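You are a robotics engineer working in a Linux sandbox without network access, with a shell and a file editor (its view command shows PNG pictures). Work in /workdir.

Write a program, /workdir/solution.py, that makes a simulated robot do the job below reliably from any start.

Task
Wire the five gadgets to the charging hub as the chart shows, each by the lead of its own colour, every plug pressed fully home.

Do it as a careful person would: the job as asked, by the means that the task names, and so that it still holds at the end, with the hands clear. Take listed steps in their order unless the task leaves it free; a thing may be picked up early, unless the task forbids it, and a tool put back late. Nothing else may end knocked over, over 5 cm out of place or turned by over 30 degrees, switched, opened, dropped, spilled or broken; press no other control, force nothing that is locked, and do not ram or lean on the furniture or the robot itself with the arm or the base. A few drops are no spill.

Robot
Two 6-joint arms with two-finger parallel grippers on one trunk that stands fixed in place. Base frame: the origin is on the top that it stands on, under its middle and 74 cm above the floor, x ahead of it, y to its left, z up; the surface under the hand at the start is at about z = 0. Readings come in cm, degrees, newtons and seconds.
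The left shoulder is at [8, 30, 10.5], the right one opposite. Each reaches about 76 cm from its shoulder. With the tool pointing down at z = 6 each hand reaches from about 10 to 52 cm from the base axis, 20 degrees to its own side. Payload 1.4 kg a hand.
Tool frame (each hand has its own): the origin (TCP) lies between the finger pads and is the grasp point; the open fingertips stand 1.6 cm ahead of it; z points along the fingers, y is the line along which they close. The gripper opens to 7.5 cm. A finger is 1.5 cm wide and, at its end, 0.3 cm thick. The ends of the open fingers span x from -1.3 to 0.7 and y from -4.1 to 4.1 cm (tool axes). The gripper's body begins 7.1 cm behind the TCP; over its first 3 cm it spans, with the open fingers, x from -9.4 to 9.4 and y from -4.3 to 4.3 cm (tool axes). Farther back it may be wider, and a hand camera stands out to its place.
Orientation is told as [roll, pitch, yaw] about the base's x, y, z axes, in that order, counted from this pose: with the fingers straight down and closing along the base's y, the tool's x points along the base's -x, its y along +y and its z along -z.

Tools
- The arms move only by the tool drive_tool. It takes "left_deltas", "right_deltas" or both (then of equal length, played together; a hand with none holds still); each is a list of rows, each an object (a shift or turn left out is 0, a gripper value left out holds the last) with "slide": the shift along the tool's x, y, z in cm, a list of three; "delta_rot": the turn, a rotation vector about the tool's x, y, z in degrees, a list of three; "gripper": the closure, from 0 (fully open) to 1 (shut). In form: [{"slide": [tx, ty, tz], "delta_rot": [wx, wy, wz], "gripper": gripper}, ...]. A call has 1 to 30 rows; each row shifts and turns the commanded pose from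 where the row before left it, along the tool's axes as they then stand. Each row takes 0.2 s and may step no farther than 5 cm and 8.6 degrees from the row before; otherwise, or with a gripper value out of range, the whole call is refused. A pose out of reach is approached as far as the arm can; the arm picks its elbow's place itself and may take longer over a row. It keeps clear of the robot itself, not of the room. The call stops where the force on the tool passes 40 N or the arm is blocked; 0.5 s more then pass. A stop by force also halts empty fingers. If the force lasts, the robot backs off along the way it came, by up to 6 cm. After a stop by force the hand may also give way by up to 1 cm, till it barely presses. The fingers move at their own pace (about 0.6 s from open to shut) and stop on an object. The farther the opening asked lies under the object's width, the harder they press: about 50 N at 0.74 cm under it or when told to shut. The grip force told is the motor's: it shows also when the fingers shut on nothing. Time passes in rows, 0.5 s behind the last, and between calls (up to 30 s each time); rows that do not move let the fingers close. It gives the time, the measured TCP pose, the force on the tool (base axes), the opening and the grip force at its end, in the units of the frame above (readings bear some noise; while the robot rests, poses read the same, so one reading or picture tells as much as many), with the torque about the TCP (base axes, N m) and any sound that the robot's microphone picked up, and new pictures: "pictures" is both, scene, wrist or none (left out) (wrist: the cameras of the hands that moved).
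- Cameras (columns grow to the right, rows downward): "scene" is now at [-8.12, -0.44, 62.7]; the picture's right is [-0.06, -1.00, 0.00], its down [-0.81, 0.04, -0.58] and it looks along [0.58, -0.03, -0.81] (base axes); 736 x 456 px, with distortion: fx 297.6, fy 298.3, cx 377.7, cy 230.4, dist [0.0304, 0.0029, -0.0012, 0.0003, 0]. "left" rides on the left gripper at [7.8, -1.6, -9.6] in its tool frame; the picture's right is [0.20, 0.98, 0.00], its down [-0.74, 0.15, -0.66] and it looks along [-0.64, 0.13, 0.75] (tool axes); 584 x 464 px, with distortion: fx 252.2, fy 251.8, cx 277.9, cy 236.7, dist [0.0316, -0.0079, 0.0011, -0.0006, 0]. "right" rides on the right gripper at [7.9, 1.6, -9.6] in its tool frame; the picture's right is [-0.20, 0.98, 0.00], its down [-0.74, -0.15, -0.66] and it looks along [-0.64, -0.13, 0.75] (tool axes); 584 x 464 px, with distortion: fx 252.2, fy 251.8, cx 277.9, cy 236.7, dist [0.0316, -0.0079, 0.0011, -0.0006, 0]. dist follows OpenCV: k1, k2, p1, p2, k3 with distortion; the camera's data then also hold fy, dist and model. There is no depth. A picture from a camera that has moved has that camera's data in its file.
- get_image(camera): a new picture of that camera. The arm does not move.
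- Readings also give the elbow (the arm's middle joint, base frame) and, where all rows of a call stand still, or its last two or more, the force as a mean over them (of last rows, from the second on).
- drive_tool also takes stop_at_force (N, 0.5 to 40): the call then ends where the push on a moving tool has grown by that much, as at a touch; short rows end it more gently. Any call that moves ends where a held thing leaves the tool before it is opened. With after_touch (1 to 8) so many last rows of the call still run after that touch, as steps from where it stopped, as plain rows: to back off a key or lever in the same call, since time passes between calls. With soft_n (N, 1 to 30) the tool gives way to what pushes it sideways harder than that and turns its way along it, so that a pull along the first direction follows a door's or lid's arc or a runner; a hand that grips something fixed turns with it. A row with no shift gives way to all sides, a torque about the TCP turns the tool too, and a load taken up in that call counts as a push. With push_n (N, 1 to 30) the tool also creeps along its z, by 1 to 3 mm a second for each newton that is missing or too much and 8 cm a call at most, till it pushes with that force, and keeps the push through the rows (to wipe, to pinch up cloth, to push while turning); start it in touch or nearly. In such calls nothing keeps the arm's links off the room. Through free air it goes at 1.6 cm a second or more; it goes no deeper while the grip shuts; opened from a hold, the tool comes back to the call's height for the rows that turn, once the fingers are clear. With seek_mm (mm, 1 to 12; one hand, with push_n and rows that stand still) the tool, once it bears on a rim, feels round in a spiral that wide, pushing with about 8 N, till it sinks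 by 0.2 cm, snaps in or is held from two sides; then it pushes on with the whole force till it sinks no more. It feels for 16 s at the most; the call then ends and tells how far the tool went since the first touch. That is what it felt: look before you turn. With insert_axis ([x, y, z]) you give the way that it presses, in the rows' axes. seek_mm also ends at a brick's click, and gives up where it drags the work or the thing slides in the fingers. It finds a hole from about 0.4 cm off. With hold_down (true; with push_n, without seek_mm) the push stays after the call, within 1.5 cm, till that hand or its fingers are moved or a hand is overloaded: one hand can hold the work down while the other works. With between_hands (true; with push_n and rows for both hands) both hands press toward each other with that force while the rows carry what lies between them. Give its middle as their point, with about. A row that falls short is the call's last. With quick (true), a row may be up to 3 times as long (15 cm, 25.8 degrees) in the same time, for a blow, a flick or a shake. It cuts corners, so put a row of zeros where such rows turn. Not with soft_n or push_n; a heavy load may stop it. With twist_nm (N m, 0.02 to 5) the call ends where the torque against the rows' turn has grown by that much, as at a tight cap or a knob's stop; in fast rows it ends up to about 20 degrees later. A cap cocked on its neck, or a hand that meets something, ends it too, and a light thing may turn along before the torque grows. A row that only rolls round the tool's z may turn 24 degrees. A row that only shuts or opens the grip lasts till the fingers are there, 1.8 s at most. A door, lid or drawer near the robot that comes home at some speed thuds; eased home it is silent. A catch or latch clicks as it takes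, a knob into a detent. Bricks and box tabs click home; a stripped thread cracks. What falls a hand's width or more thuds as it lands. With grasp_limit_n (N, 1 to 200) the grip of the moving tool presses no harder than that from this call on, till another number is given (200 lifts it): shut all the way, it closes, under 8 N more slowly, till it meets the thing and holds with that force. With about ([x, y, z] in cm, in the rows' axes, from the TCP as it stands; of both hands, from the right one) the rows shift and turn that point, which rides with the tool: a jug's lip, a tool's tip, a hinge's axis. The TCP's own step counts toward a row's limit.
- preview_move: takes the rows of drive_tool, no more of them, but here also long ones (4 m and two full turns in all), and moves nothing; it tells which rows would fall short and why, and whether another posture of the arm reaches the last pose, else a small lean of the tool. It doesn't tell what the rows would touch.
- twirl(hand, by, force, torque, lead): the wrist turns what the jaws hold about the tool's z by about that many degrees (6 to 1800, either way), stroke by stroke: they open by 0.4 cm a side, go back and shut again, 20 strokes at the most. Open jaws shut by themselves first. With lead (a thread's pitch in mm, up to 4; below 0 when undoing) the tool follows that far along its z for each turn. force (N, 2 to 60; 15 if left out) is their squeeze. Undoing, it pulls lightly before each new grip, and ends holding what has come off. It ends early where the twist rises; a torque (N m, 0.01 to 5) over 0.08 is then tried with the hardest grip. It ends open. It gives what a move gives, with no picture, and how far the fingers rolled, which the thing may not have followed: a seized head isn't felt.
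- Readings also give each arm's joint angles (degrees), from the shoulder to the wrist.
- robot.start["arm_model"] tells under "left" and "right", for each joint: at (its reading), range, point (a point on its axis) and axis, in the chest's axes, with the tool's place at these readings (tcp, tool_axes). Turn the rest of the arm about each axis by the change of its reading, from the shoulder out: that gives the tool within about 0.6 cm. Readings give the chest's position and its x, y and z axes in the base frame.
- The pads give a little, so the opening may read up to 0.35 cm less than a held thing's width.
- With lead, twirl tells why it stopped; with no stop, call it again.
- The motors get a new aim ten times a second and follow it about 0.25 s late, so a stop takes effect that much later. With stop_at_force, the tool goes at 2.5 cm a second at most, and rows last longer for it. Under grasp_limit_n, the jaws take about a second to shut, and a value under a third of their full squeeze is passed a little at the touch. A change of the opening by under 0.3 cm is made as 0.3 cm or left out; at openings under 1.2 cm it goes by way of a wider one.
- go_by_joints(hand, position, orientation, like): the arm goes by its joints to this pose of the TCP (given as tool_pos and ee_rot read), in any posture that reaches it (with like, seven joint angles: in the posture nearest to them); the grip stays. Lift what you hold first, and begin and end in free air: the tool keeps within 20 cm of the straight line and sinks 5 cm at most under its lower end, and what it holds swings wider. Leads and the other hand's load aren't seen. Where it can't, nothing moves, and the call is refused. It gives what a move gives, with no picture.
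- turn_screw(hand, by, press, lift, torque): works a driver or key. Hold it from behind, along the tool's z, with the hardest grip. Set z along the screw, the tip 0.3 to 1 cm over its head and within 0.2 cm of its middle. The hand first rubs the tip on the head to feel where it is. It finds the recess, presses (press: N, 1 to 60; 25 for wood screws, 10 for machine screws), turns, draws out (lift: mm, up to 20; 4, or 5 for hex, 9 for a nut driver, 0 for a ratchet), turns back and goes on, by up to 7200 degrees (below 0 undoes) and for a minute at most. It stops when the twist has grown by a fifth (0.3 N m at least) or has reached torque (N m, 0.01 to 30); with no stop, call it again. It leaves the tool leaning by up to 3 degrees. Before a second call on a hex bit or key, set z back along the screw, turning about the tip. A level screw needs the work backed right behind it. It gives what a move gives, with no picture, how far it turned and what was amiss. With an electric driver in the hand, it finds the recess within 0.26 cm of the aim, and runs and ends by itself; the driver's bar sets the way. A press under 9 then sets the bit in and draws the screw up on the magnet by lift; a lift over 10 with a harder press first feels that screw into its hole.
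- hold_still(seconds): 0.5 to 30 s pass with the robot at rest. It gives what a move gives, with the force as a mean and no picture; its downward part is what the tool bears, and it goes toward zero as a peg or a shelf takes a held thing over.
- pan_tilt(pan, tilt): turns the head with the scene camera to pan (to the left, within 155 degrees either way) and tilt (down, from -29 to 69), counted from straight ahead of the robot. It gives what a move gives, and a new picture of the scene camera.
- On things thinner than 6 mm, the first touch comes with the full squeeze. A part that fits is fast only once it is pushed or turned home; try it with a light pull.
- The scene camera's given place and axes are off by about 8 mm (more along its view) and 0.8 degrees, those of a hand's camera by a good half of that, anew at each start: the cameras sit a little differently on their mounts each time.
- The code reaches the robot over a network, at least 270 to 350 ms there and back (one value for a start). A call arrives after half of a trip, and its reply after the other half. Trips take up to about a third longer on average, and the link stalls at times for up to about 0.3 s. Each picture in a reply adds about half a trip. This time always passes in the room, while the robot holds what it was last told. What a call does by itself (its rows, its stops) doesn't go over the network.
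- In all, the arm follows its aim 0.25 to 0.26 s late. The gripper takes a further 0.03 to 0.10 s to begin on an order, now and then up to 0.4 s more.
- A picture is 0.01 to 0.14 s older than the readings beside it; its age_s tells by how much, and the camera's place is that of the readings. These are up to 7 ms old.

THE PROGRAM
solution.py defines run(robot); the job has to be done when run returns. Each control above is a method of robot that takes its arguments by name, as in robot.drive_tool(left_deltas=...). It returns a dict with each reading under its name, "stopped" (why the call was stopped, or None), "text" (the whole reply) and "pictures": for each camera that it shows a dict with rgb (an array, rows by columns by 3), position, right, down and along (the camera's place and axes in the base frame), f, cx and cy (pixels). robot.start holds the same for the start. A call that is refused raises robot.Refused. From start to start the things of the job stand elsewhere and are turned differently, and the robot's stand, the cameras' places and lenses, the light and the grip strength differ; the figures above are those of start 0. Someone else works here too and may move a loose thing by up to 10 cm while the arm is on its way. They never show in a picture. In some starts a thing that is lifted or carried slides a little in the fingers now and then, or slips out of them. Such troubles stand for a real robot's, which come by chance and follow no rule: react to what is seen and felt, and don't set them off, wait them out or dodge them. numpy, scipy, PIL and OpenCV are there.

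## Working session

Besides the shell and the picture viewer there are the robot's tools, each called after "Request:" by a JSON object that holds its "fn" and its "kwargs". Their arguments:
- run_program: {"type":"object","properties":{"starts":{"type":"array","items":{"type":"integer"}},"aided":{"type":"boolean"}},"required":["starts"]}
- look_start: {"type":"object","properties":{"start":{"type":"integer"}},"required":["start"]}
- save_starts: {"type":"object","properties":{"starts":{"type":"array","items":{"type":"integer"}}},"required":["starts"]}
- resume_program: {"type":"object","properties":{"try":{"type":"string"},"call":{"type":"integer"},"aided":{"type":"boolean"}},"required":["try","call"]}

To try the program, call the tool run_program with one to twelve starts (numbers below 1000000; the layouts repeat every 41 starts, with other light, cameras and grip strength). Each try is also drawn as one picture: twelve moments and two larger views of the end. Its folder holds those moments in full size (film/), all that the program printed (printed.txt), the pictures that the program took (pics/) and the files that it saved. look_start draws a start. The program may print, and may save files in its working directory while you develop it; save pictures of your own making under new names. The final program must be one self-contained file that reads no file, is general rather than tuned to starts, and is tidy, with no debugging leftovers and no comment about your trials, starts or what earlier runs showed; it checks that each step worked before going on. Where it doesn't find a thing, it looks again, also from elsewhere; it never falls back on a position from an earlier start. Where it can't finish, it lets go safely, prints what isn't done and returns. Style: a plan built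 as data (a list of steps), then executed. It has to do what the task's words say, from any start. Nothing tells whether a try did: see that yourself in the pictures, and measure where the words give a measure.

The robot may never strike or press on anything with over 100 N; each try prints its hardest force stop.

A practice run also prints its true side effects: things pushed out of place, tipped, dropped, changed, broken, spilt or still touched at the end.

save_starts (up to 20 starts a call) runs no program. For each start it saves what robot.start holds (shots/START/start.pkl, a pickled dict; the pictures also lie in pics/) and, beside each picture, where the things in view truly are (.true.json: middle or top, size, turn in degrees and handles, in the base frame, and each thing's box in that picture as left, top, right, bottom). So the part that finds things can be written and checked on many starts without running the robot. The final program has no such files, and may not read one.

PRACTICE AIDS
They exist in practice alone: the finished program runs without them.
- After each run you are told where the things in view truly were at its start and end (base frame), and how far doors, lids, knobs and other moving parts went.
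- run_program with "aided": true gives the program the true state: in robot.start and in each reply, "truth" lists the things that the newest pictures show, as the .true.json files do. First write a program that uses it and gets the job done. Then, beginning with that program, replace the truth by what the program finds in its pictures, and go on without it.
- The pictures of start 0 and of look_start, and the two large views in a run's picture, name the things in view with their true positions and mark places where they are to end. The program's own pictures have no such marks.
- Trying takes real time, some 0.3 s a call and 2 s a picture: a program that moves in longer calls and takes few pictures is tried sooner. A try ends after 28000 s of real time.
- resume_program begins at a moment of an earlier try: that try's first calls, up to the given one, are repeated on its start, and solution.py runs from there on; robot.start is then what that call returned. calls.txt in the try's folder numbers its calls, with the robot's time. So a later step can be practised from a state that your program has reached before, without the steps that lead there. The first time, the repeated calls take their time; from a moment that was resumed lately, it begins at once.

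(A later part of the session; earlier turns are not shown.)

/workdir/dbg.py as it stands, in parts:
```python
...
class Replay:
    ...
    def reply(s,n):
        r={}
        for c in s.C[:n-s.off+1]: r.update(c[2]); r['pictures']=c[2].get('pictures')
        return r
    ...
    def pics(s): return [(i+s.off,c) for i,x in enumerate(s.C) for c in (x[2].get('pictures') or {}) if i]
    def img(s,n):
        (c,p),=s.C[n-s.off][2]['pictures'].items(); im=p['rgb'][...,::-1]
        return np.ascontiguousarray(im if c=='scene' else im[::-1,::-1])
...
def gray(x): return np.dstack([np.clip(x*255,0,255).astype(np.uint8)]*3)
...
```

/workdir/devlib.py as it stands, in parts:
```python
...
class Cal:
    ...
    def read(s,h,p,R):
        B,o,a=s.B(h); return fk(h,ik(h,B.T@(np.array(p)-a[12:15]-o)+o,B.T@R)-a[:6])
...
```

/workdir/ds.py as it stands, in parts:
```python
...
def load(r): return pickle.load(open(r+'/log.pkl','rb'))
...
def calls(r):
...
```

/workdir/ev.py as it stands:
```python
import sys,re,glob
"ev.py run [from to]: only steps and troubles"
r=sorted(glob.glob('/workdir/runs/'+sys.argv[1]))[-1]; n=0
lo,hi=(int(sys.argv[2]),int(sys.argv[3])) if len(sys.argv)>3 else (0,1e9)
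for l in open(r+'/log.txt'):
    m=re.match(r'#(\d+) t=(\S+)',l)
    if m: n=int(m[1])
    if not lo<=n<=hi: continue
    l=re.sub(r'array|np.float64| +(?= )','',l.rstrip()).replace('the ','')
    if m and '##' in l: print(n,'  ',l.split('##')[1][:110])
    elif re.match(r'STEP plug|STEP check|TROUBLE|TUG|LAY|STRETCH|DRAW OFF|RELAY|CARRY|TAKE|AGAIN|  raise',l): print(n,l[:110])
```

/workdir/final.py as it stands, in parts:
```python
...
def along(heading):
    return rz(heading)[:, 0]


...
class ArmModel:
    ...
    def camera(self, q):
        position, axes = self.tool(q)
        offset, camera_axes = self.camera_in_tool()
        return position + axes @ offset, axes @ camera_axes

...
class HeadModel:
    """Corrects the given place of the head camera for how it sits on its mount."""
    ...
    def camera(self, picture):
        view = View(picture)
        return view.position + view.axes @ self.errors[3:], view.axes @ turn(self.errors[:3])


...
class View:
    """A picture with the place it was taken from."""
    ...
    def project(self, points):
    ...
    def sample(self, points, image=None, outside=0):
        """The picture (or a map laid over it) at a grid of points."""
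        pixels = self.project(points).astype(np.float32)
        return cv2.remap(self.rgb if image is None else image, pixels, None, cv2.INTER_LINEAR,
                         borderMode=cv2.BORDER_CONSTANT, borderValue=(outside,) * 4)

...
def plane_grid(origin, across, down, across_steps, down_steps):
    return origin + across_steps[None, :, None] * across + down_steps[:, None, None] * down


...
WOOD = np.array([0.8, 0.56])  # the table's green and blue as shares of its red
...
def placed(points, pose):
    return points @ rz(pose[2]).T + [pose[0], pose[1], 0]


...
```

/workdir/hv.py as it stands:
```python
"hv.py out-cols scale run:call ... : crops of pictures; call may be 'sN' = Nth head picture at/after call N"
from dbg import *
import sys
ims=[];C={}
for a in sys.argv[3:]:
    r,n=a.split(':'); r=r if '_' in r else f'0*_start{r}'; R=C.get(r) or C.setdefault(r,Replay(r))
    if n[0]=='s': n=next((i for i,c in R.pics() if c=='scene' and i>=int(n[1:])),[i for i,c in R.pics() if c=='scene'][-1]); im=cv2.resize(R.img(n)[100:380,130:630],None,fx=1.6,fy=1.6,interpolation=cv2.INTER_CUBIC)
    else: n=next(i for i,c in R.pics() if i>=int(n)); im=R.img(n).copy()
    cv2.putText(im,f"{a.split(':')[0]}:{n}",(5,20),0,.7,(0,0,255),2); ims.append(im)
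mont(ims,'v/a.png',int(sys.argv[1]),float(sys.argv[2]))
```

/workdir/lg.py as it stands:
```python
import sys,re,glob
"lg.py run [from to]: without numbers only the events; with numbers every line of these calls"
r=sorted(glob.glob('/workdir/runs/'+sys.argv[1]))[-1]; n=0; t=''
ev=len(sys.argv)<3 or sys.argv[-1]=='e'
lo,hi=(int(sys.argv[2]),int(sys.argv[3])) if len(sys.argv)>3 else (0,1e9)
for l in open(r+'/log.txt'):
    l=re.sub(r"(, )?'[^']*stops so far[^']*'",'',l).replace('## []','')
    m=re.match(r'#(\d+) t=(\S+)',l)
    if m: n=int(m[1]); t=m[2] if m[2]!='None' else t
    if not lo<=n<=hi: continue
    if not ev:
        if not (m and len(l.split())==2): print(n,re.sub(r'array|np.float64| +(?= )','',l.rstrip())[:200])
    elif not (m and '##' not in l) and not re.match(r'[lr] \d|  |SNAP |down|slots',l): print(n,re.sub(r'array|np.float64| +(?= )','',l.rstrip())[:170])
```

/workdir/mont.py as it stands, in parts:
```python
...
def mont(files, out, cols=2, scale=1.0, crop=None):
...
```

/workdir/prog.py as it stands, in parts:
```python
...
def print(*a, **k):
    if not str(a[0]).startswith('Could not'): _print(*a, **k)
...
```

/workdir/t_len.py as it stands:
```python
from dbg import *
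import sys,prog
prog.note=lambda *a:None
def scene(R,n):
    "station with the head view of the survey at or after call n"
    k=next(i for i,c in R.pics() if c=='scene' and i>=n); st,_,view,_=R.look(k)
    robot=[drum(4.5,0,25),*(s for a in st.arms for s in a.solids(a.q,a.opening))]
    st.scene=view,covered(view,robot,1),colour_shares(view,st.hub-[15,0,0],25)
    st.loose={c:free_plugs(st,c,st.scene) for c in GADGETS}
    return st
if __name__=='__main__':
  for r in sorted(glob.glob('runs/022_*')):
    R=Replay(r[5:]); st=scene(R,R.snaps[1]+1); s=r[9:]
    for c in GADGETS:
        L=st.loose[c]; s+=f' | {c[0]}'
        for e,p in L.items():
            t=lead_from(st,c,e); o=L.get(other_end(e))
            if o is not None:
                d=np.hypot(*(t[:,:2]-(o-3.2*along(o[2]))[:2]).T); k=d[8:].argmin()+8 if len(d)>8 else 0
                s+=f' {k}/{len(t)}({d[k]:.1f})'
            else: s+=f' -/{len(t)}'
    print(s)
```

View /workdir/v/a.png

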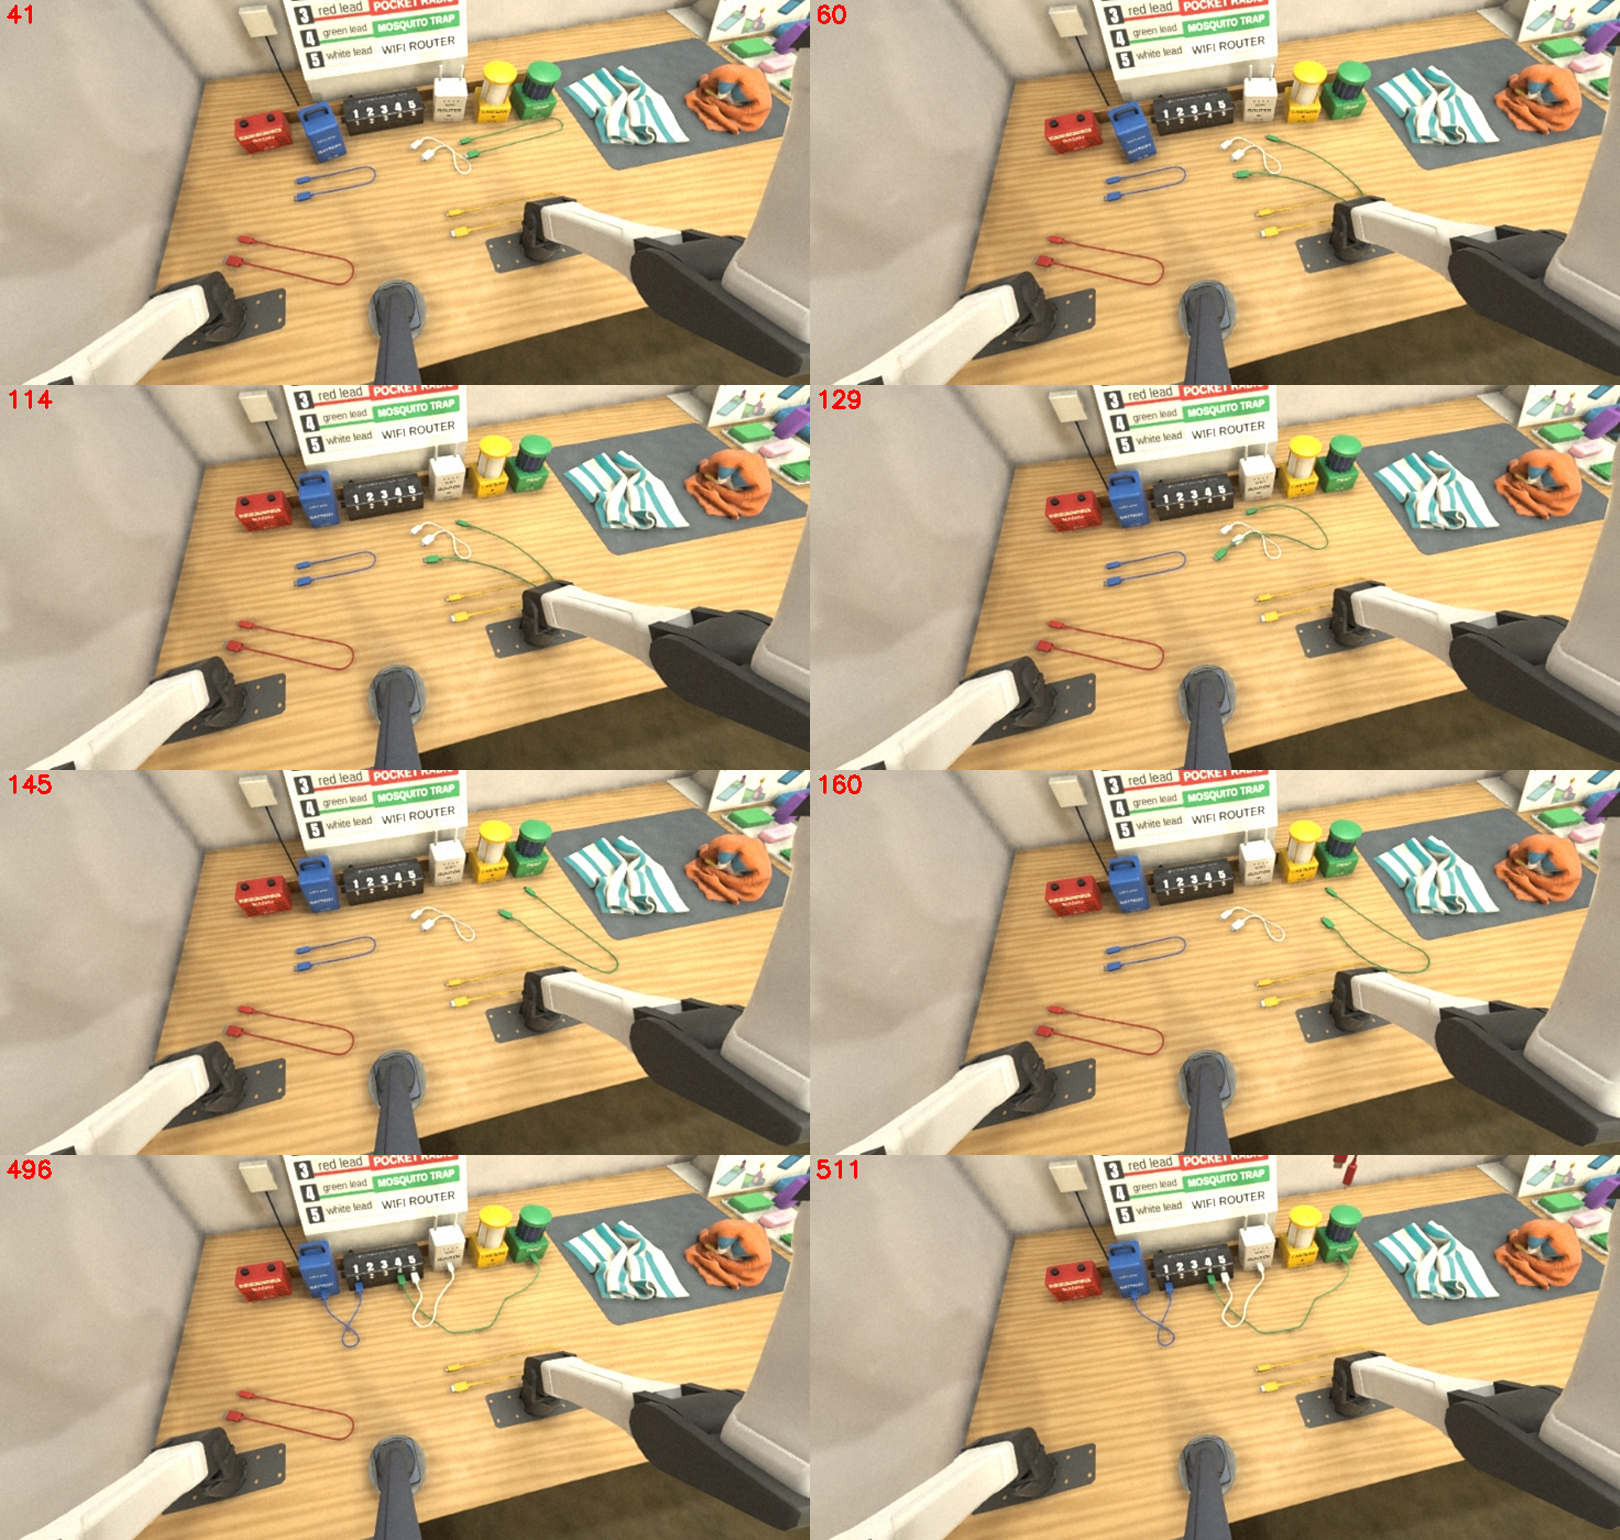

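```bash
cd /workdir && python3 lg.py 028_start180 496 511 | grep -v " gadget " | cut -c1-170; python3 lg.py 028_start180 145 145 | grep plugs;  python3 lg.py 028_start180 160 160 | grep plugs; python3 hv.py 3 0.9 028_start180:498 028_start180:517 028_start180:533 028_start180:s610 028_start180:s632 028_start180:635
```

```text
496 #496 t=1319.9 pan_tilt scene
496  plugs red [([21.1, 29.3, 64.7], 0.94, 1.32), ([16.8, 29.3, 52.2], 0.1, 0.38)]
496  plugs yellow [([16.5, -14.3, 88.4], 1.0, 1.4), ([12.1, -14.7, 85.4], 1.0, 1.72)]
496 STATE red [21.15 29.31 64.72] False 0.08 False False None
497 r 10 [ 32.56 -30.11 31.95] [-0.1 0.7 0.3 0.5 0.2 -0.1] [ 0.9 -0.4 1. ] 3.0
498 #498 t=1331.9 right
498 r 19 [8.48 7.17 8.11] [ 0.5 0.6 0.5 -0.9 -0.1 -0.1] [-0.1 0.4 1.4] 2.01
498 cord [-0.17 -0.11 0. ] 0.2 0.2 1.0 0.39
499 r 3 [8.29 7.3 3.26] [ 0.2 0.7 0.4 -0.4 0.3 0.4] [ 0.3 -0.2 0.7] 2.01
500 r 3 [8.4 7.29 1.94] [-0. 1.4 1.2 -1.9 0. -0.3] [ 0.5 -4.7 8.2] 2.01
500 down [0.02 0.05 0.28] [ 0.5 -4.7 8.2]
501 r 1 [8.33 7.42 1.97] [-0. 1.4 1. -1.2 0.3 -0.5] [ 0.5 -2. 4.5] 0.06
501 width 0.06 0.4
502 r 30 [19.69 15.09 29.13] [ 0. -0.2 1.2 -1. -0.4 -0.1] [2.1 2.4 1.9] 0.0
503 r 30 [30.78 24.25 23.53] [ 0.4 2.2 -3.7 2.1 0.6 0.4] [-1.5 -3.1 -0.5] 0.0
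504 r 22 [15.42 15.99 2.29] [ 0.3 -0.7 0.5 -0.5 0.4 0.7] [ 2.4 2.7 -0.5] 0.0
505 r 2 [15.25 16.07 2.11] [ 0.2 0.7 0.9 -0.8 0. 0.4] [1.2 0. 1. ] 0.0
506 r 1 [15.3 16.2 2.13] [ 0.2 0.7 0.8 -0.3 0. 0.4] [ 0.4 -0.2 1.6] 2.01
507 r 5 [15.44 15.74 7.82] [ 0. -0.5 -1.4 0.9 0.1 -0.3] [-0.5 0.3 -0.8] 2.01
508 r 18 [ 32.65 -30. 31.03] [-0.3 0. -0.6 0.2 0.3 0.2] [0.2 0.8 0.3] 2.01
509 #509 t=1365.5 go_by_joints
510 r 10 [ 25.62 -30.36 62.53] [-1.3 -0.6 0.2 -1.4 -1.2 0.8] [ 0.5 -0.7 -0.3] 2.01
510 SNAP 510
511 #511 t=1369.8 pan_tilt scene
511  plugs red []
511  plugs yellow [([16.5, -14.3, 89.6], 1.0, 1.38), ([12.0, -14.7, 85.6], 0.99, 1.7)]
511  raise no hand can get at the red plug for the gadget
511 TROUBLE no hand can get at the red plug for the gadget
511 STEP plug the red lead into the pocket radio
511 SNAP 511
145  plugs red [([21.2, 29.3, 64.2], 0.96, 1.29), ([16.9, 29.6, 55.8], 0.21, 0.58)]
145  plugs blue [([28.2, 17.8, 91.2], 1.0, 2.01), ([32.6, 17.8, 89.7], 0.94, 1.68)]
145  plugs white [([36.2, -10.6, 120.1], 1.0, 2.0), ([32.4, -12.6, 116.2], 1.0, 2.39)]
145  plugs yellow [([16.5, -14.5, 89.6], 1.0, 1.37), ([12.0, -14.7, 87.0], 1.0, 1.69)]
145  plugs green [([32.6, -33.0, 45.8], 0.63, 1.71), ([38.6, -42.7, 20.0], 0.21, 1.34)]
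160  plugs red [([21.1, 29.3, 64.9], 0.92, 1.31), ([17.0, 29.6, 53.0], 0.22, 0.54)]
160  plugs blue [([28.2, 17.8, 90.9], 1.0, 2.01), ([32.6, 17.8, 89.5], 0.95, 1.69)]
160  plugs white [([36.1, -10.6, 120.1], 1.0, 1.99), ([32.4, -12.6, 116.9], 1.0, 2.4)]
160  plugs yellow [([16.5, -14.5, 89.5], 1.0, 1.4), ([12.0, -14.6, 85.7], 1.0, 1.71)]
160  plugs green [([29.7, -35.3, 21.5], 0.65, 1.63), ([38.8, -40.0, 36.6], 0.21, 1.33)]
```

View /workdir/v/a.png

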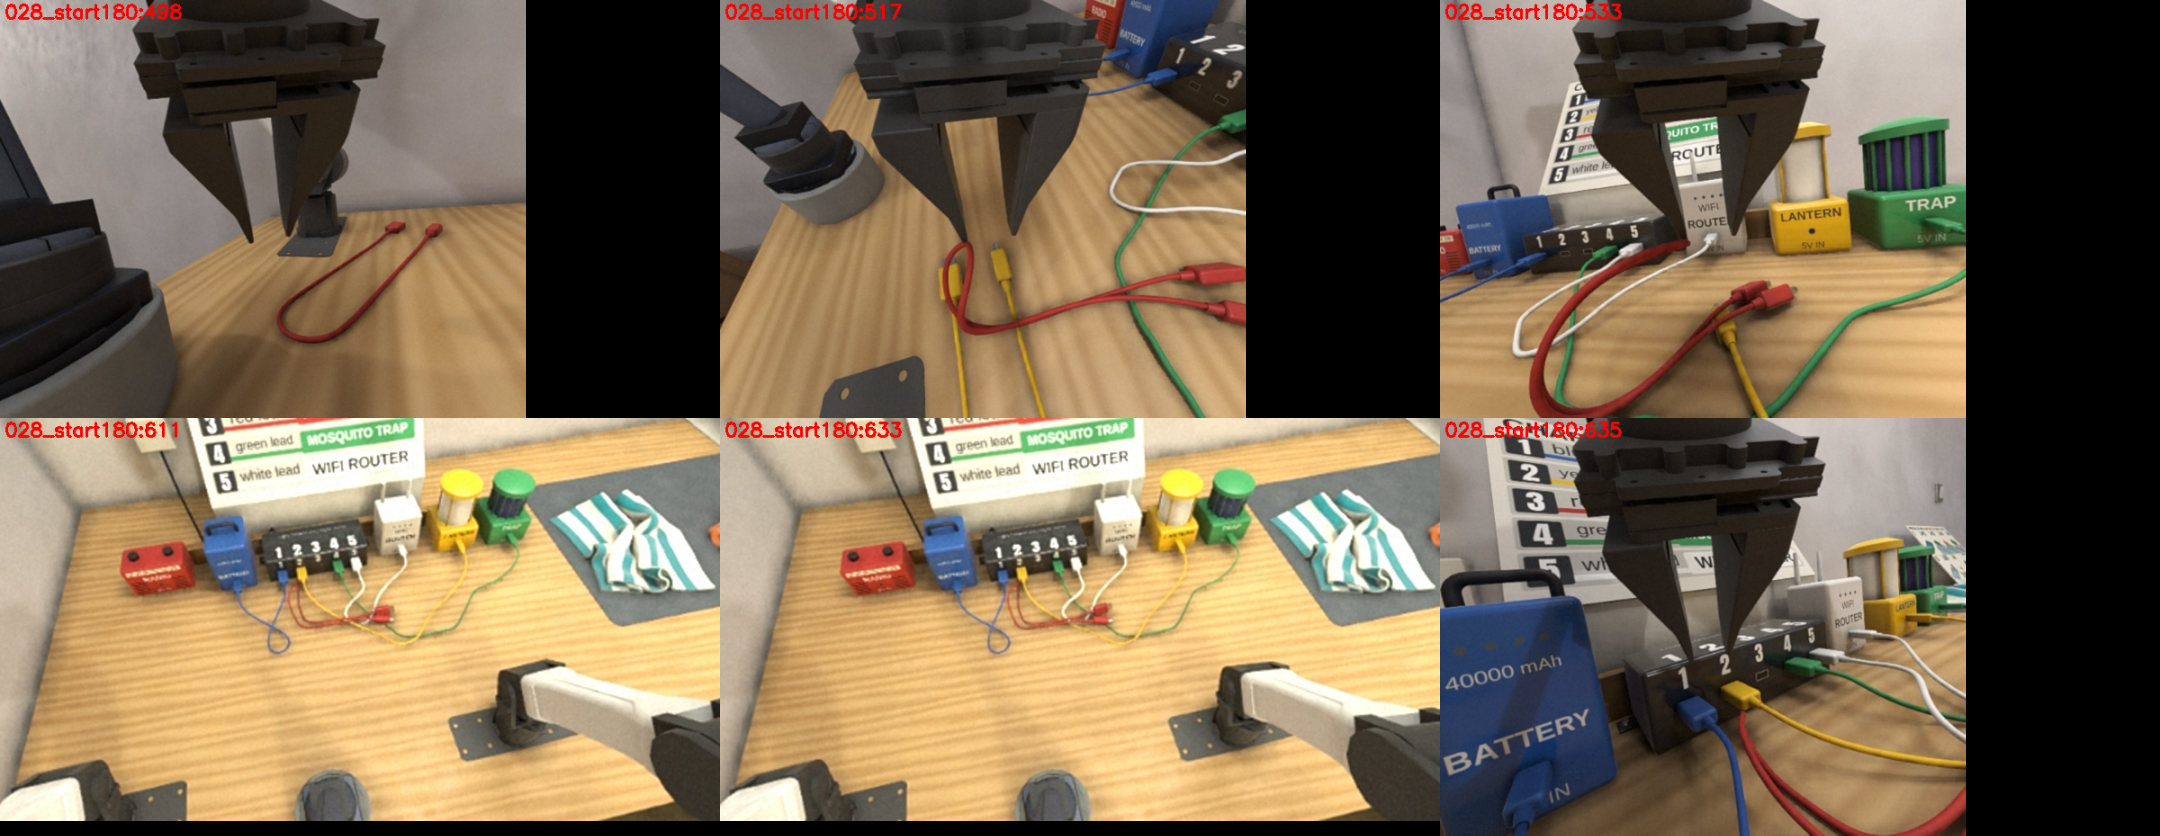

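```bash
cd /workdir; cat > t_a.py <<'E'
import re,glob,collections
C=collections.Counter(); 
for f in sorted(glob.glob('runs/02[2-8]_*/log.txt')):
    L=open(f).read().split('\n'); kind=''
    for i,l in enumerate(L):
        if re.match('LAY|TUG',l): kind=l[:3]+(' '+re.search(r'(left|right) (\d+)',l)[2] if l[:3]=='LAY' else '')
        m=re.match(r'width (\S+) 0.4',l)
        if m:
            ops=[]
            for k in L[i+1:i+30]:
                if re.match(r'[lr] \d',k):
                    o=float(k.split()[-1])
                    if o>1: break
                    ops.append(o)
            w=float(m[1]); C[kind,'miss' if w<=.015 else 'zero' if ops and min(ops)<.015 else 'ok']+=1
            if w>.015 and ops and min(ops)<.03: print(f[5:17],kind,w,ops)
            C['w',round(w,2)]+=1
print(sorted(C.items(),key=str))
E
python3 t_a.py
```

```text
022_start149 TUG 0.04 [0.0]Traceback (most recent call last):
  File "/workdir/t_a.py", line 6, in <module>
    if re.match('LAY|TUG',l): kind=l[:3]+(' '+re.search(r'(left|right) (\d+)',l)[2] if l[:3]=='LAY' else '')
                                              ~~~~~~~~~~~~~~~~~~~~~~~~~~~~~~~~~~^^^
TypeError: 'NoneType' object is not subscriptable
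```

```bash
cd /workdir && sed -i "s/02\[2-8\]/02[5-8]/" t_a.py && python3 t_a.py; python3 - <<'E'
from dbg import *
R=Replay('028_start180')
for n in (135,136,137,150,151,152,500,501,502,503,504,505,506): 
    r=R.reply(n); print(n,r['right_width'],r['right_gripper_force'])
E
```

```text
025_start146 LAY 0 0.22 [0.14, 0.0, 0.0]
025_start149 LAY 20 0.06 [0.0, 0.0, 0.0, 0.0]
025_start154 TUG 0.17 [0.0, 0.0]
025_start155 TUG 0.05 [0.0]
025_start158 LAY 0 0.12 [0.09, 0.0, 0.0, 0.0]
025_start163 LAY 20 0.1 [0.08, 0.0, 0.0, 0.0]
025_start163 LAY 0 0.17 [0.0, 0.0]
026_start166 TUG 0.02 [0.02]
026_start166 TUG 0.02 [0.02]
026_start178 LAY 0 0.1 [0.0, 0.0, 0.0, 0.0]
028_start167 LAY 20 0.07 [0.02, 0.0, 0.0, 0.0]
028_start180 LAY 0 0.12 [0.09, 0.0, 0.0, 0.0]
028_start180 LAY 0 0.09 [0.06, 0.0, 0.0, 0.0]
028_start180 LAY 42 0.06 [0.0, 0.0, 0.0, 0.0]
[(('LAY 0', 'miss'), 4), (('LAY 0', 'ok'), 110), (('LAY 0', 'zero'), 6), (('LAY 20', 'miss'), 4), (('LAY 20', 'ok'), 22), (('LAY 20', 'zero'), 3), (('LAY 42', 'miss'), 10), (('LAY 42', 'ok'), 7), (('LAY 42', 'zero'), 1), (('TUG', 'miss'), 31), (('TUG', 'ok'), 88), (('TUG', 'zero'), 2), (('w', 0.0), 49), (('w', 0.02), 2), (('w', 0.03), 6), (('w', 0.04), 2), (('w', 0.05), 5), (('w', 0.06), 5), (('w', 0.07), 2), (('w', 0.08), 5), (('w', 0.09), 10), (('w', 0.1), 12), (('w', 0.11), 5), (('w', 0.12), 39), (('w', 0.13), 19), (('w', 0.14), 33), (('w', 0.15), 24), (('w', 0.16), 22), (('w', 0.17), 21), (('w', 0.18), 4), (('w', 0.19), 2), (('w', 0.2), 2), (('w', 0.22), 3), (('w', 0.24), 1), (('w', 0.25), 2), (('w', 0.26), 1), (('w', 0.28), 1), (('w', 0.29), 1), (('w', 0.38), 3), (('w', 0.87), 2), (('w', 0.9), 3), (('w', 0.91), 1), (('w', 1.64), 1)]
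135 0.12 59.0
136 0.09 58.5
137 0.09 59.1
150 0.09 58.8
151 0.09 59.6
152 0.09 59.0
500 2.01 1.1
501 0.06 59.0
502 0.0 45.3
503 0.0 45.7
504 0.0 45.1
505 0.0 45.1
506 2.01 0.1
```

```bash
cd /workdir && cat > t_a.py <<'E'
from t_len import *
R=Replay('028_start180'); st=scene(R,145)
view,hidden,shares=st.scene
im=np.ascontiguousarray(view.rgb[...,::-1]).copy(); out=[]
for c,P in (('red',(16.9,28.6)),('green',(37.6,-42.7)),('green',(32,-34))):
    p=view.project(np.array([[*P,0.5]]))[0].astype(int)
    s=np.s_[p[1]-16:p[1]+16,p[0]-16:p[0]+16]
    out+=[cv2.resize(x[s],None,fx=10,fy=10,interpolation=cv2.INTER_NEAREST) for x in (im,gray(shares[c]))]
    print(c,view.rgb[p[1]-1:p[1]+2,p[0]-1:p[0]+2].reshape(-1,3).mean(0),np.median(view.rgb[s].reshape(-1,3),0))
mont(out,'v/a.png',6,.8)
for r in sorted(glob.glob('runs/028*')):
    R=Replay(r[5:]); st=scene(R,40); view,hidden,shares=st.scene; s=r[9:]
    for c in ('red','green','yellow','blue'):
        for e,p in st.loose[c].items():
            m=placed(np.array([[[-1.35,0,0.7]]]),p); s+=f' {c[0]}{view.sample(m,shares[c])[0,0]:.2f}'
    print(s, view.sample(np.array([[[20.,-5,0]]]))[0,0], round(view.lens[0,0]))
E
python3 t_a.py
```

```text
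red [179.78 106.11  72.  ] [195. 147.  93.]
green [110.33 184.   107.78] [241. 199. 126.]
green [121.56 197.22 117.44] [251. 208. 132.]
start164 r0.91 r0.78 g1.00 g0.87 y0.74 y0.82 b1.00 b1.00 [183 148 106] 296
start166 r0.92 r0.86 g1.00 g0.91 y0.76 y0.75 b1.00 b0.96 [208 167 123] 298
start167 r0.96 r0.90 g1.00 g0.90 y0.82 y0.81 b1.00 b1.00 [199 158 107] 360
start170 r0.78 g0.98 g0.85 y0.80 y0.73 b1.00 b0.94 [190 155 105] 295
start172 r0.90 r0.75 g0.99 g0.92 y0.72 y0.73 b1.00 b0.97 [158 124  90] 273
start174 r0.89 r0.90 g1.00 g0.99 y0.82 y0.83 b1.00 b0.99 [151 143 131] 350
start179 r0.79 r0.70 g1.00 g0.99 y0.90 y0.87 b1.00 b0.96 [176 136  97] 296
start180 r0.85 g0.92 g0.81 y0.42 y0.46 b0.95 b0.89 [242 193 120] 280
start181 r0.88 r0.76 g1.00 g0.95 y0.70 y0.71 b0.97 b0.98 [174 135  87] 316
start182 r0.88 r0.83 g0.99 g0.90 y0.84 y0.73 b0.99 b0.97 [213 157 108] 362
start187 r0.88 r0.74 g0.99 g0.91 y0.85 y0.78 b0.98 b0.97 [197 168 134] 279
start196 r0.84 g1.00 g1.00 y0.99 y0.90 b1.00 b1.00 [179 149 104] 365
```

View /workdir/v/a.png

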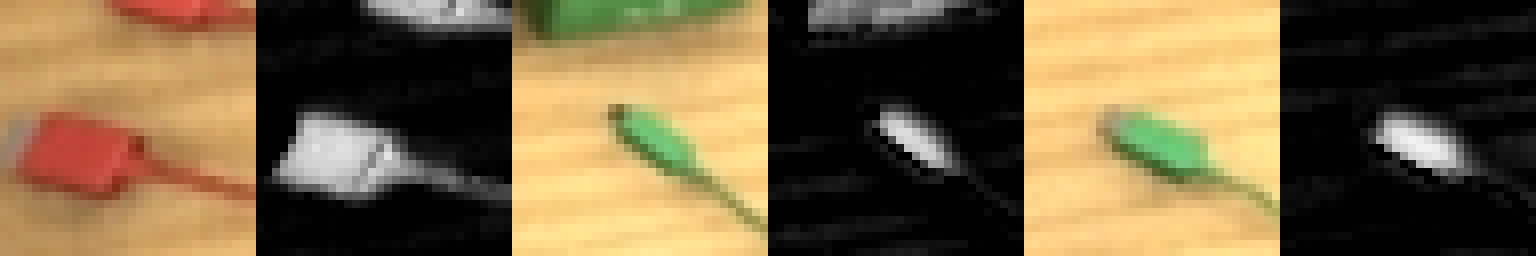

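```bash
cd /workdir && ls shots | wc -l; cat > t_a.py <<'E'
from dbg import *
import pickle
out=[]
for f in glob.glob('shots/*/start.pkl'):
    s=pickle.load(open(f,'rb')); p=s['pictures']['scene']; v=View(p,HeadModel().camera(p))
    g=plane_grid(np.array([28,0,0.]),along(0),along(90),np.arange(-8,8.),np.arange(-18,18.))
    t=v.sample(g).reshape(-1,3).astype(float); t=t[(abs(t[:,1:]-t[:,:1]*WOOD)<t[:,:1]*[.12,.17]).all(1)]
    out.append((np.median(t,0).tolist(),f.split('/')[1]))
for f in glob.glob('runs/02[0-8]_*/pics/000_scene.*g'):
    im=cv2.imread(f)[...,::-1]; t=im[250:400,250:500].reshape(-1,3).astype(float); t=t[(abs(t[:,1:]-t[:,:1]*WOOD)<t[:,:1]*[.12,.17]).all(1)]
    out.append((np.median(t,0).tolist(),f.split('/')[1]))
out.sort(); print(len(out),out[:4],out[-14:],sep='\n')
E
python3 t_a.py; ls runs/028_start180 | head -20; ls runs/028_start180/pics | head -5; ls runs/026_start166/pics | wc -l
```

```text
41
54
[([126.0, 96.0, 62.0], '24'), ([138.0, 107.0, 77.0], '4'), ([150.0, 125.0, 92.0], '028_start174'), ([151.0, 117.5, 84.0], '028_start172')]
[([199.0, 159.0, 118.0], '028_start166'), ([201.0, 159.0, 112.0], '8'), ([202.0, 171.0, 130.0], '37'), ([203.0, 165.0, 120.0], '028_start187'), ([206.0, 173.0, 128.0], '38'), ([207.0, 166.0, 116.0], '33'), ([209.0, 155.0, 107.0], '028_start182'), ([213.0, 175.0, 122.0], '40'), ([214.0, 166.0, 114.0], '027_start146'), ([222.0, 174.0, 124.0], '5'), ([226.0, 184.0, 134.5], '1'), ([230.0, 182.0, 124.0], '13'), ([232.0, 178.0, 124.0], '12'), ([240.0, 193.0, 124.0], '028_start180')]
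calls.pkl
calls.txt
calls00073.pkl
calls00291.pkl
calls00458.pkl
calls00598.pkl
film
film.png
log.txt
pics
printed.txt
solution.py
state113.pkl
state114.pkl
state128.pkl
state144.pkl
state159.pkl
state173.pkl
state190.pkl
state206.pkl
000_left.json
000_left.png
000_right.json
000_right.png
000_scene.json
0ls: cannot access 'runs/026_start166/pics': No such file or directory
```

```bash
cd /workdir && python3 lg.py 028_start180 633 654 | grep -v " gadget \| plugs" | cut -c1-190
```

```text
633 #633 t=1692.8 pan_tilt scene
633 STATE red [ 29.18 -15.59 -113.28] True 0.94 False True [ 32.26 -16.16 -61.94]
633 LAY red hub [ 41.24 0.43 -22.94] right 42 {'hub': ([23.75, -5.66, 0. ]), 'gadget': ([ 23.75, -10.06, 0. ])} 16.280365390809056
634 r 10 [ 32.76 -30.06 32.05] [-0.2 0.1 1. 0.3 0.1 -0.5] [0.3 0. 1.2] 4.32
635 #635 t=1702.9 right
635 r 11 [39.92 1.14 8.25] [ 0. 1.3 -1.4 0.1 0.6 0.5] [-0.7 -3.1 -0.3] 2.01
635 cord [-1.93 -0.07 2.39] -0.0 -0.2 1.0 0.0
636 r 2 [38.22 0.97 4.97] [ 0.1 -1. 0.7 -0.5 0.6 0.3] [1.7 2.1 1. ] 2.01
637 r 1 [38.2 0.82 5.02] [ 0.1 -1.2 1. -0.9 0.3 -0.4] [1.7 0.9 0.4] 2.01
638 r 1 [38.17 0.9 5.39] [ 0.2 -0.8 0.7 -0.5 0.3 -0.1] [1.9 3.4 0. ] 2.01
639 r 6 [38.24 0.74 4.06] [ 0.1 1.6 1. -1.2 -0.3 0.2] [-0.6 1.1 6.2] 2.01
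639 down [ 0.14 -0.12 0.4 ] [-0.6 1.1 6.2]
640 r 1 [38.16 0.62 3.36] [ 0.1 1. 0.4 -0.6 -0.3 0.2] [0.3 0.2 1.3] 0.12
640 width 0.12 0.4
641 r 30 [37.34 -0.94 29.39] [-0. -0.9 0.5 -0.4 0. -0.4] [1.3 3.3 2.7] 0.12
642 r 30 [28.43 -7.68 29.59] [ 0.1 -0.6 0.6 0. -0.1 -0.3] [ 0.2 -0.3 -0.8] 0.12
643 r 30 [ 3.92 -9.33 9.29] [ 0.5 0.7 0.6 -1. 0.6 0.6] [0.3 0. 0.9] 0.09
644 r 7 [-1.19 -9.24 2.25] [ 0.1 0.3 0.8 -0.9 0. 0.1] [ 0.6 -0.7 2.7] 0.09
645 r 1 [-1.28 -9.19 1.98] [-0.2 0.7 1. -1.5 -0.6 -0.5] [ 0. -2. 6.] 0.09
646 r 1 [-0.51 -9.37 1.96] [ 0. 0.9 1. -2.7 -2.3 0. ] [ 1.5 -0.4 1. ] 1.98
647 r 5 [-1.53 -9.06 8.54] [-0.1 -0.3 -0.5 0.1 -0.2 0.2] [ 0.8 0.1 -1.9] 1.98
647  raise the right arm has no free way
647 TROUBLE the right arm has no free way
648 r 1 [-1.49 -9.03 8.67] [ 0.1 0.1 -0.5 0.1 -0.1 0.2] [-0.4 -0.2 -2. ] 3.6
649 r 4 [-1.42 -9.1 15.42] [-0.1 0.5 -0.8 0. -0.2 -0.2] [ 0.4 0. -1.8] 3.6
649 STEP plug the red lead into port 3
649  raise the right arm has no free way
649 TROUBLE the right arm has no free way
650 r 1 [-1.46 -9.09 15.52] [-0.1 0.5 -0.6 -0.1 -0.1 -0.2] [ 0.8 0. -2. ] 5.19
651 r 4 [-1.5 -9.03 22.45] [-0. 0.7 -1.1 0.5 -0.1 -0.1] [ 0.8 -0.6 -1.7] 5.19
651 STEP check that every plug is home
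651 STEP take the hands clear
651  raise the right arm has no free way
651 TROUBLE the right arm has no free way
652 r 1 [-1.52 -9. 22.57] [-0. 0.7 -0.9 0.5 -0.1 -0.1] [ 1. -0.5 -1.9] 6.78
653 r 4 [-1.53 -8.94 29.74] [ 0. 0.4 -0.3 0.1 -0. -0. ] [ 1.4 -0.4 -3.6] 6.78
653 STEP take the hands clear
653  raise the right arm has no free way
653 TROUBLE the right arm has no free way
654 r 1 [-1.54 -8.91 29.7 ] [ 0. 0.3 -0.3 0.1 -0. -0. ] [ 0.7 0.2 -2. ] 7.5
654 STEP take the hands clear
654  raise the right arm has no free way
654 TROUBLE the right arm has no free way
```

```bash
cd /workdir && python3 ev.py 028_start181 0 800 | grep -v "STEP" | cut -c1-120 | head -75
```

```text
58 CARRY blue [41.27 9.52 25.62] [46.24 10.54 0. ] left [ 0.91 0. -0.42]
81 CARRY green [ 45.65 -44.74 -23.34] [ 46.09 -43.52 0. ] right [ 0.88 0.23 -0.42]
105 LAY green gadget [ 37.79 -44.36 212.85] right 42 {'gadget': ([ 33.05, -42.09, 55.53]), 'hub': ([ 29.63, -39.33
113 TROUBLE fingers have not closed on green cord alone
120 LAY green gadget [ 35.2 -44.51 170.07] right 20 {'gadget': ([ 33.7 , -36.1 , 62.46]), 'hub': ([ 28.98, -35.36,
128 TROUBLE fingers have not closed on green cord alone
135 LAY green gadget [ 36.41 -44.3 203.14] right 42 {'gadget': ([ 34.07, -35.92, 61.79]), 'hub': ([ 28.61, -35.5 ,
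143 TROUBLE fingers have not closed on green cord alone
150 RELAY green gadget [ 33.16 -27.74 146.44] [ 35.34 -12.74 105. ] right [-0.71 -0. 1.74] [-0.34 0. -0.94]
164 RELAY green gadget [ 35.23 -13.31 113.57] [35.34 -7.31 75. ] left [-0.05 -0. 1.66] [-0.67 0. -0.74]
179 TAKE green gadget [36.3 -6.68 62.45] right
181 TROUBLE green plug lies otherwise than it seemed
187 RELAY green hub [ 27.96 -8.71 178.32] [35.34 0.29 90. ] left [-0.05 -0. 1.66] [-0.67 0. -0.74]
193 TROUBLE fingers have not closed on green plug alone
200 TUG green hub [ 27.97 -8.74 177.14] [ 33.15 -9.07 528.14] [ 5.64 -2.05 0. ] right [ 0. 0. -1.]
216 RELAY green hub [ 31.22 -9.88 172.01] [35.34 5.12 90. ] left [-0.05 -0. 1.66] [-0.67 0. -0.74]
232 TAKE green hub [35.4 -6.05 78.84] right
240 TROUBLE this is green plug for gadget
247 RELAY green hub [ 35.37 4.66 119.51] [ 35.34 -16.34 -60. ] right [-1.99 0. 1.74] [ 0.34 0. -0.94]
265 TAKE green hub [ 36.11 -15.24 18.34] right
280 TAKE green hub [ 30.39 -6.68 109.15] right
288 TROUBLE this is green plug for gadget
295 TUG green hub [ 35.45 -15.14 27.99] [ 31.58 -18.26 450.99] [-4.6 -3.86 0. ] right [ 0. 0. -1.]
300 TROUBLE fingers have not closed on green cord alone
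307 LAY red gadget [ 34.43 11.03 239.86] left 0 {'gadget': ([34.97, 23.89, 27.68]), 'hub': ([32.71, 27.71, 30.81])
325 RELAY red gadget [29.33 20.29 17.24] [ 35.34 17.29 -30. ] left [-1.99 0. 1.74] [ 0.34 0. -0.94]
332 TROUBLE fingers have not closed on red plug alone
339 LAY red gadget [ 14.09 11.89 348.23] right 0 {'gadget': ([35.74, 22.2 , 60. ]), 'hub': ([31.93, 24.4 , 60. ])}
357 TAKE red gadget [37.24 19. 53.72] left
375     ['heard: snap']
382 TAKE red hub [32.94 28.7 31.65] left
398     ['heard: snap']
405 TAKE blue gadget [30.87 15.98 94.93] right
421     ['heard: snap']
428 TAKE blue hub [29.38 21.72 67.27] right
444     ['heard: snap']
451 TAKE white gadget [27.29 -5.32 75.35] right
469     ['heard: snap']
476 TAKE white hub [ 23.04 -4.64 102.6 ] right
492     ['heard: snap']
499 TAKE yellow gadget [ 18.41 -17.74 94.06] right
516     ['heard: snap']
523 RELAY yellow hub [ 14.08 -18.14 92.5 ] [ 26.34 -12.14 45. ] left [-0.05 -0. 1.66] [-0.67 0. -0.74]
539 TAKE yellow hub [ 27.31 -11.66 52.66] right
556     ['heard: snap']
565 TUG green gadget [ 44.4 -17.01 -0.49] [ 39.2 -17.04 368.51] [-5. -8.66 0. ] right [ 0.67 0. -0.74]
579 TUG green gadget [ 30.89 -12.35 426. ] [ 28.8 -19.13 453. ] [ -7. -12.12 0. ] right [ 0. 0. -1.]
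586 TROUBLE fingers have not closed on green cord alone
593 LAY green gadget [ 32.39 -25.67 726. ] right 0 {'gadget': ([ 37.44, -40.14, 30. ]), 'hub': ([ 35.24, -36.33, 3
611 RELAY green gadget [ 14.04 -42.3 60.12] [ 20.34 -42.3 15. ] right [-1.4 -0.25 1.69] [ 0. 0.16 -0.99]
628 TAKE green gadget [ 20.14 -42.11 32.23] right
661     ['heard: snap']
668 TAKE green hub [ 15.22 -48.26 5.43] right
676 STRETCH [ 11.34 -75.26 -105. ]
686 TUG green hub [ 18.48 -77.47 730.94] [ 13.36 -78.22 703.94] [-2.43 13.79 0. ] right [ 0.67 0. -0.74]
702 TUG green hub [ 12.04 -58.72 811.56] [ 10.15 -64.73 712.56] [1.74 9.85 0. ] right [ 0. 0. -1.]
709 TROUBLE fingers have not closed on green cord alone
716 TUG green hub [ 12.8 -58.82 793.73] [ 8.7 -64.28 676.73] [ 7. 12.12 0. ] right [ 0. 0. -1.]
723 TROUBLE fingers have not closed on green cord alone
730 TUG green hub [ 7.26 -68.65 640.95] [ 6.43 -63.52 622.95] [ 7. 12.12 0. ] right [ 0. 0. -1.]
745 TAKE green hub [ 17.83 -52.91 4.56] right
747 TROUBLE green plug lies otherwise than it seemed
753 RELAY green hub [ 15.37 -53.01 179.8 ] [ 32.34 -38.01 45. ] right [-1.3 -0. 1.6] [ 0. 0. -1.]
769 TUG green hub [ 28.84 -43.66 604.48] [ 34.1 -39.88 451.48] [-3. -5.2 0. ] right [ 0. 0. -1.]
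783 TUG green hub [ 24.43 -50.01 604.21] [ 31.68 -44.19 451.21] [ 5.64 -2.05 0. ] right [ 0. 0. -1.]
797 TUG green hub [ 28.49 -46.85 908.91] [ 37.83 -49.99 809.91] [-4.6 -3.86 0. ] right [ 0. 0. -1.]
```

```bash
cd /workdir && cat > hc.py <<'E'
"hc.py cols scale run x0 y0 x1 y1 calls...: crops of head pictures"
from dbg import *
import sys
R=Replay(sys.argv[3]); ims=[]; x0,y0,x1,y1=map(int,sys.argv[4:8]); k=float(sys.argv[2])
for n in sys.argv[8:]:
    n=next((i for i,c in R.pics() if c=='scene' and i>=int(n)),[i for i,c in R.pics() if c=='scene'][-1]); im=cv2.resize(R.img(n)[y0:y1,x0:x1],None,fx=k,fy=k,interpolation=cv2.INTER_CUBIC)
    cv2.putText(im,str(n),(5,20),0,.7,(0,0,255),2); ims.append(im)
mont(ims,'v/a.png',int(sys.argv[1]),1)
E
python3 hc.py 4 1.4 028_start181 320 130 600 330 40 105 150 164 179 232 265 307 565 593 611 668
```

```text
(no output)
```

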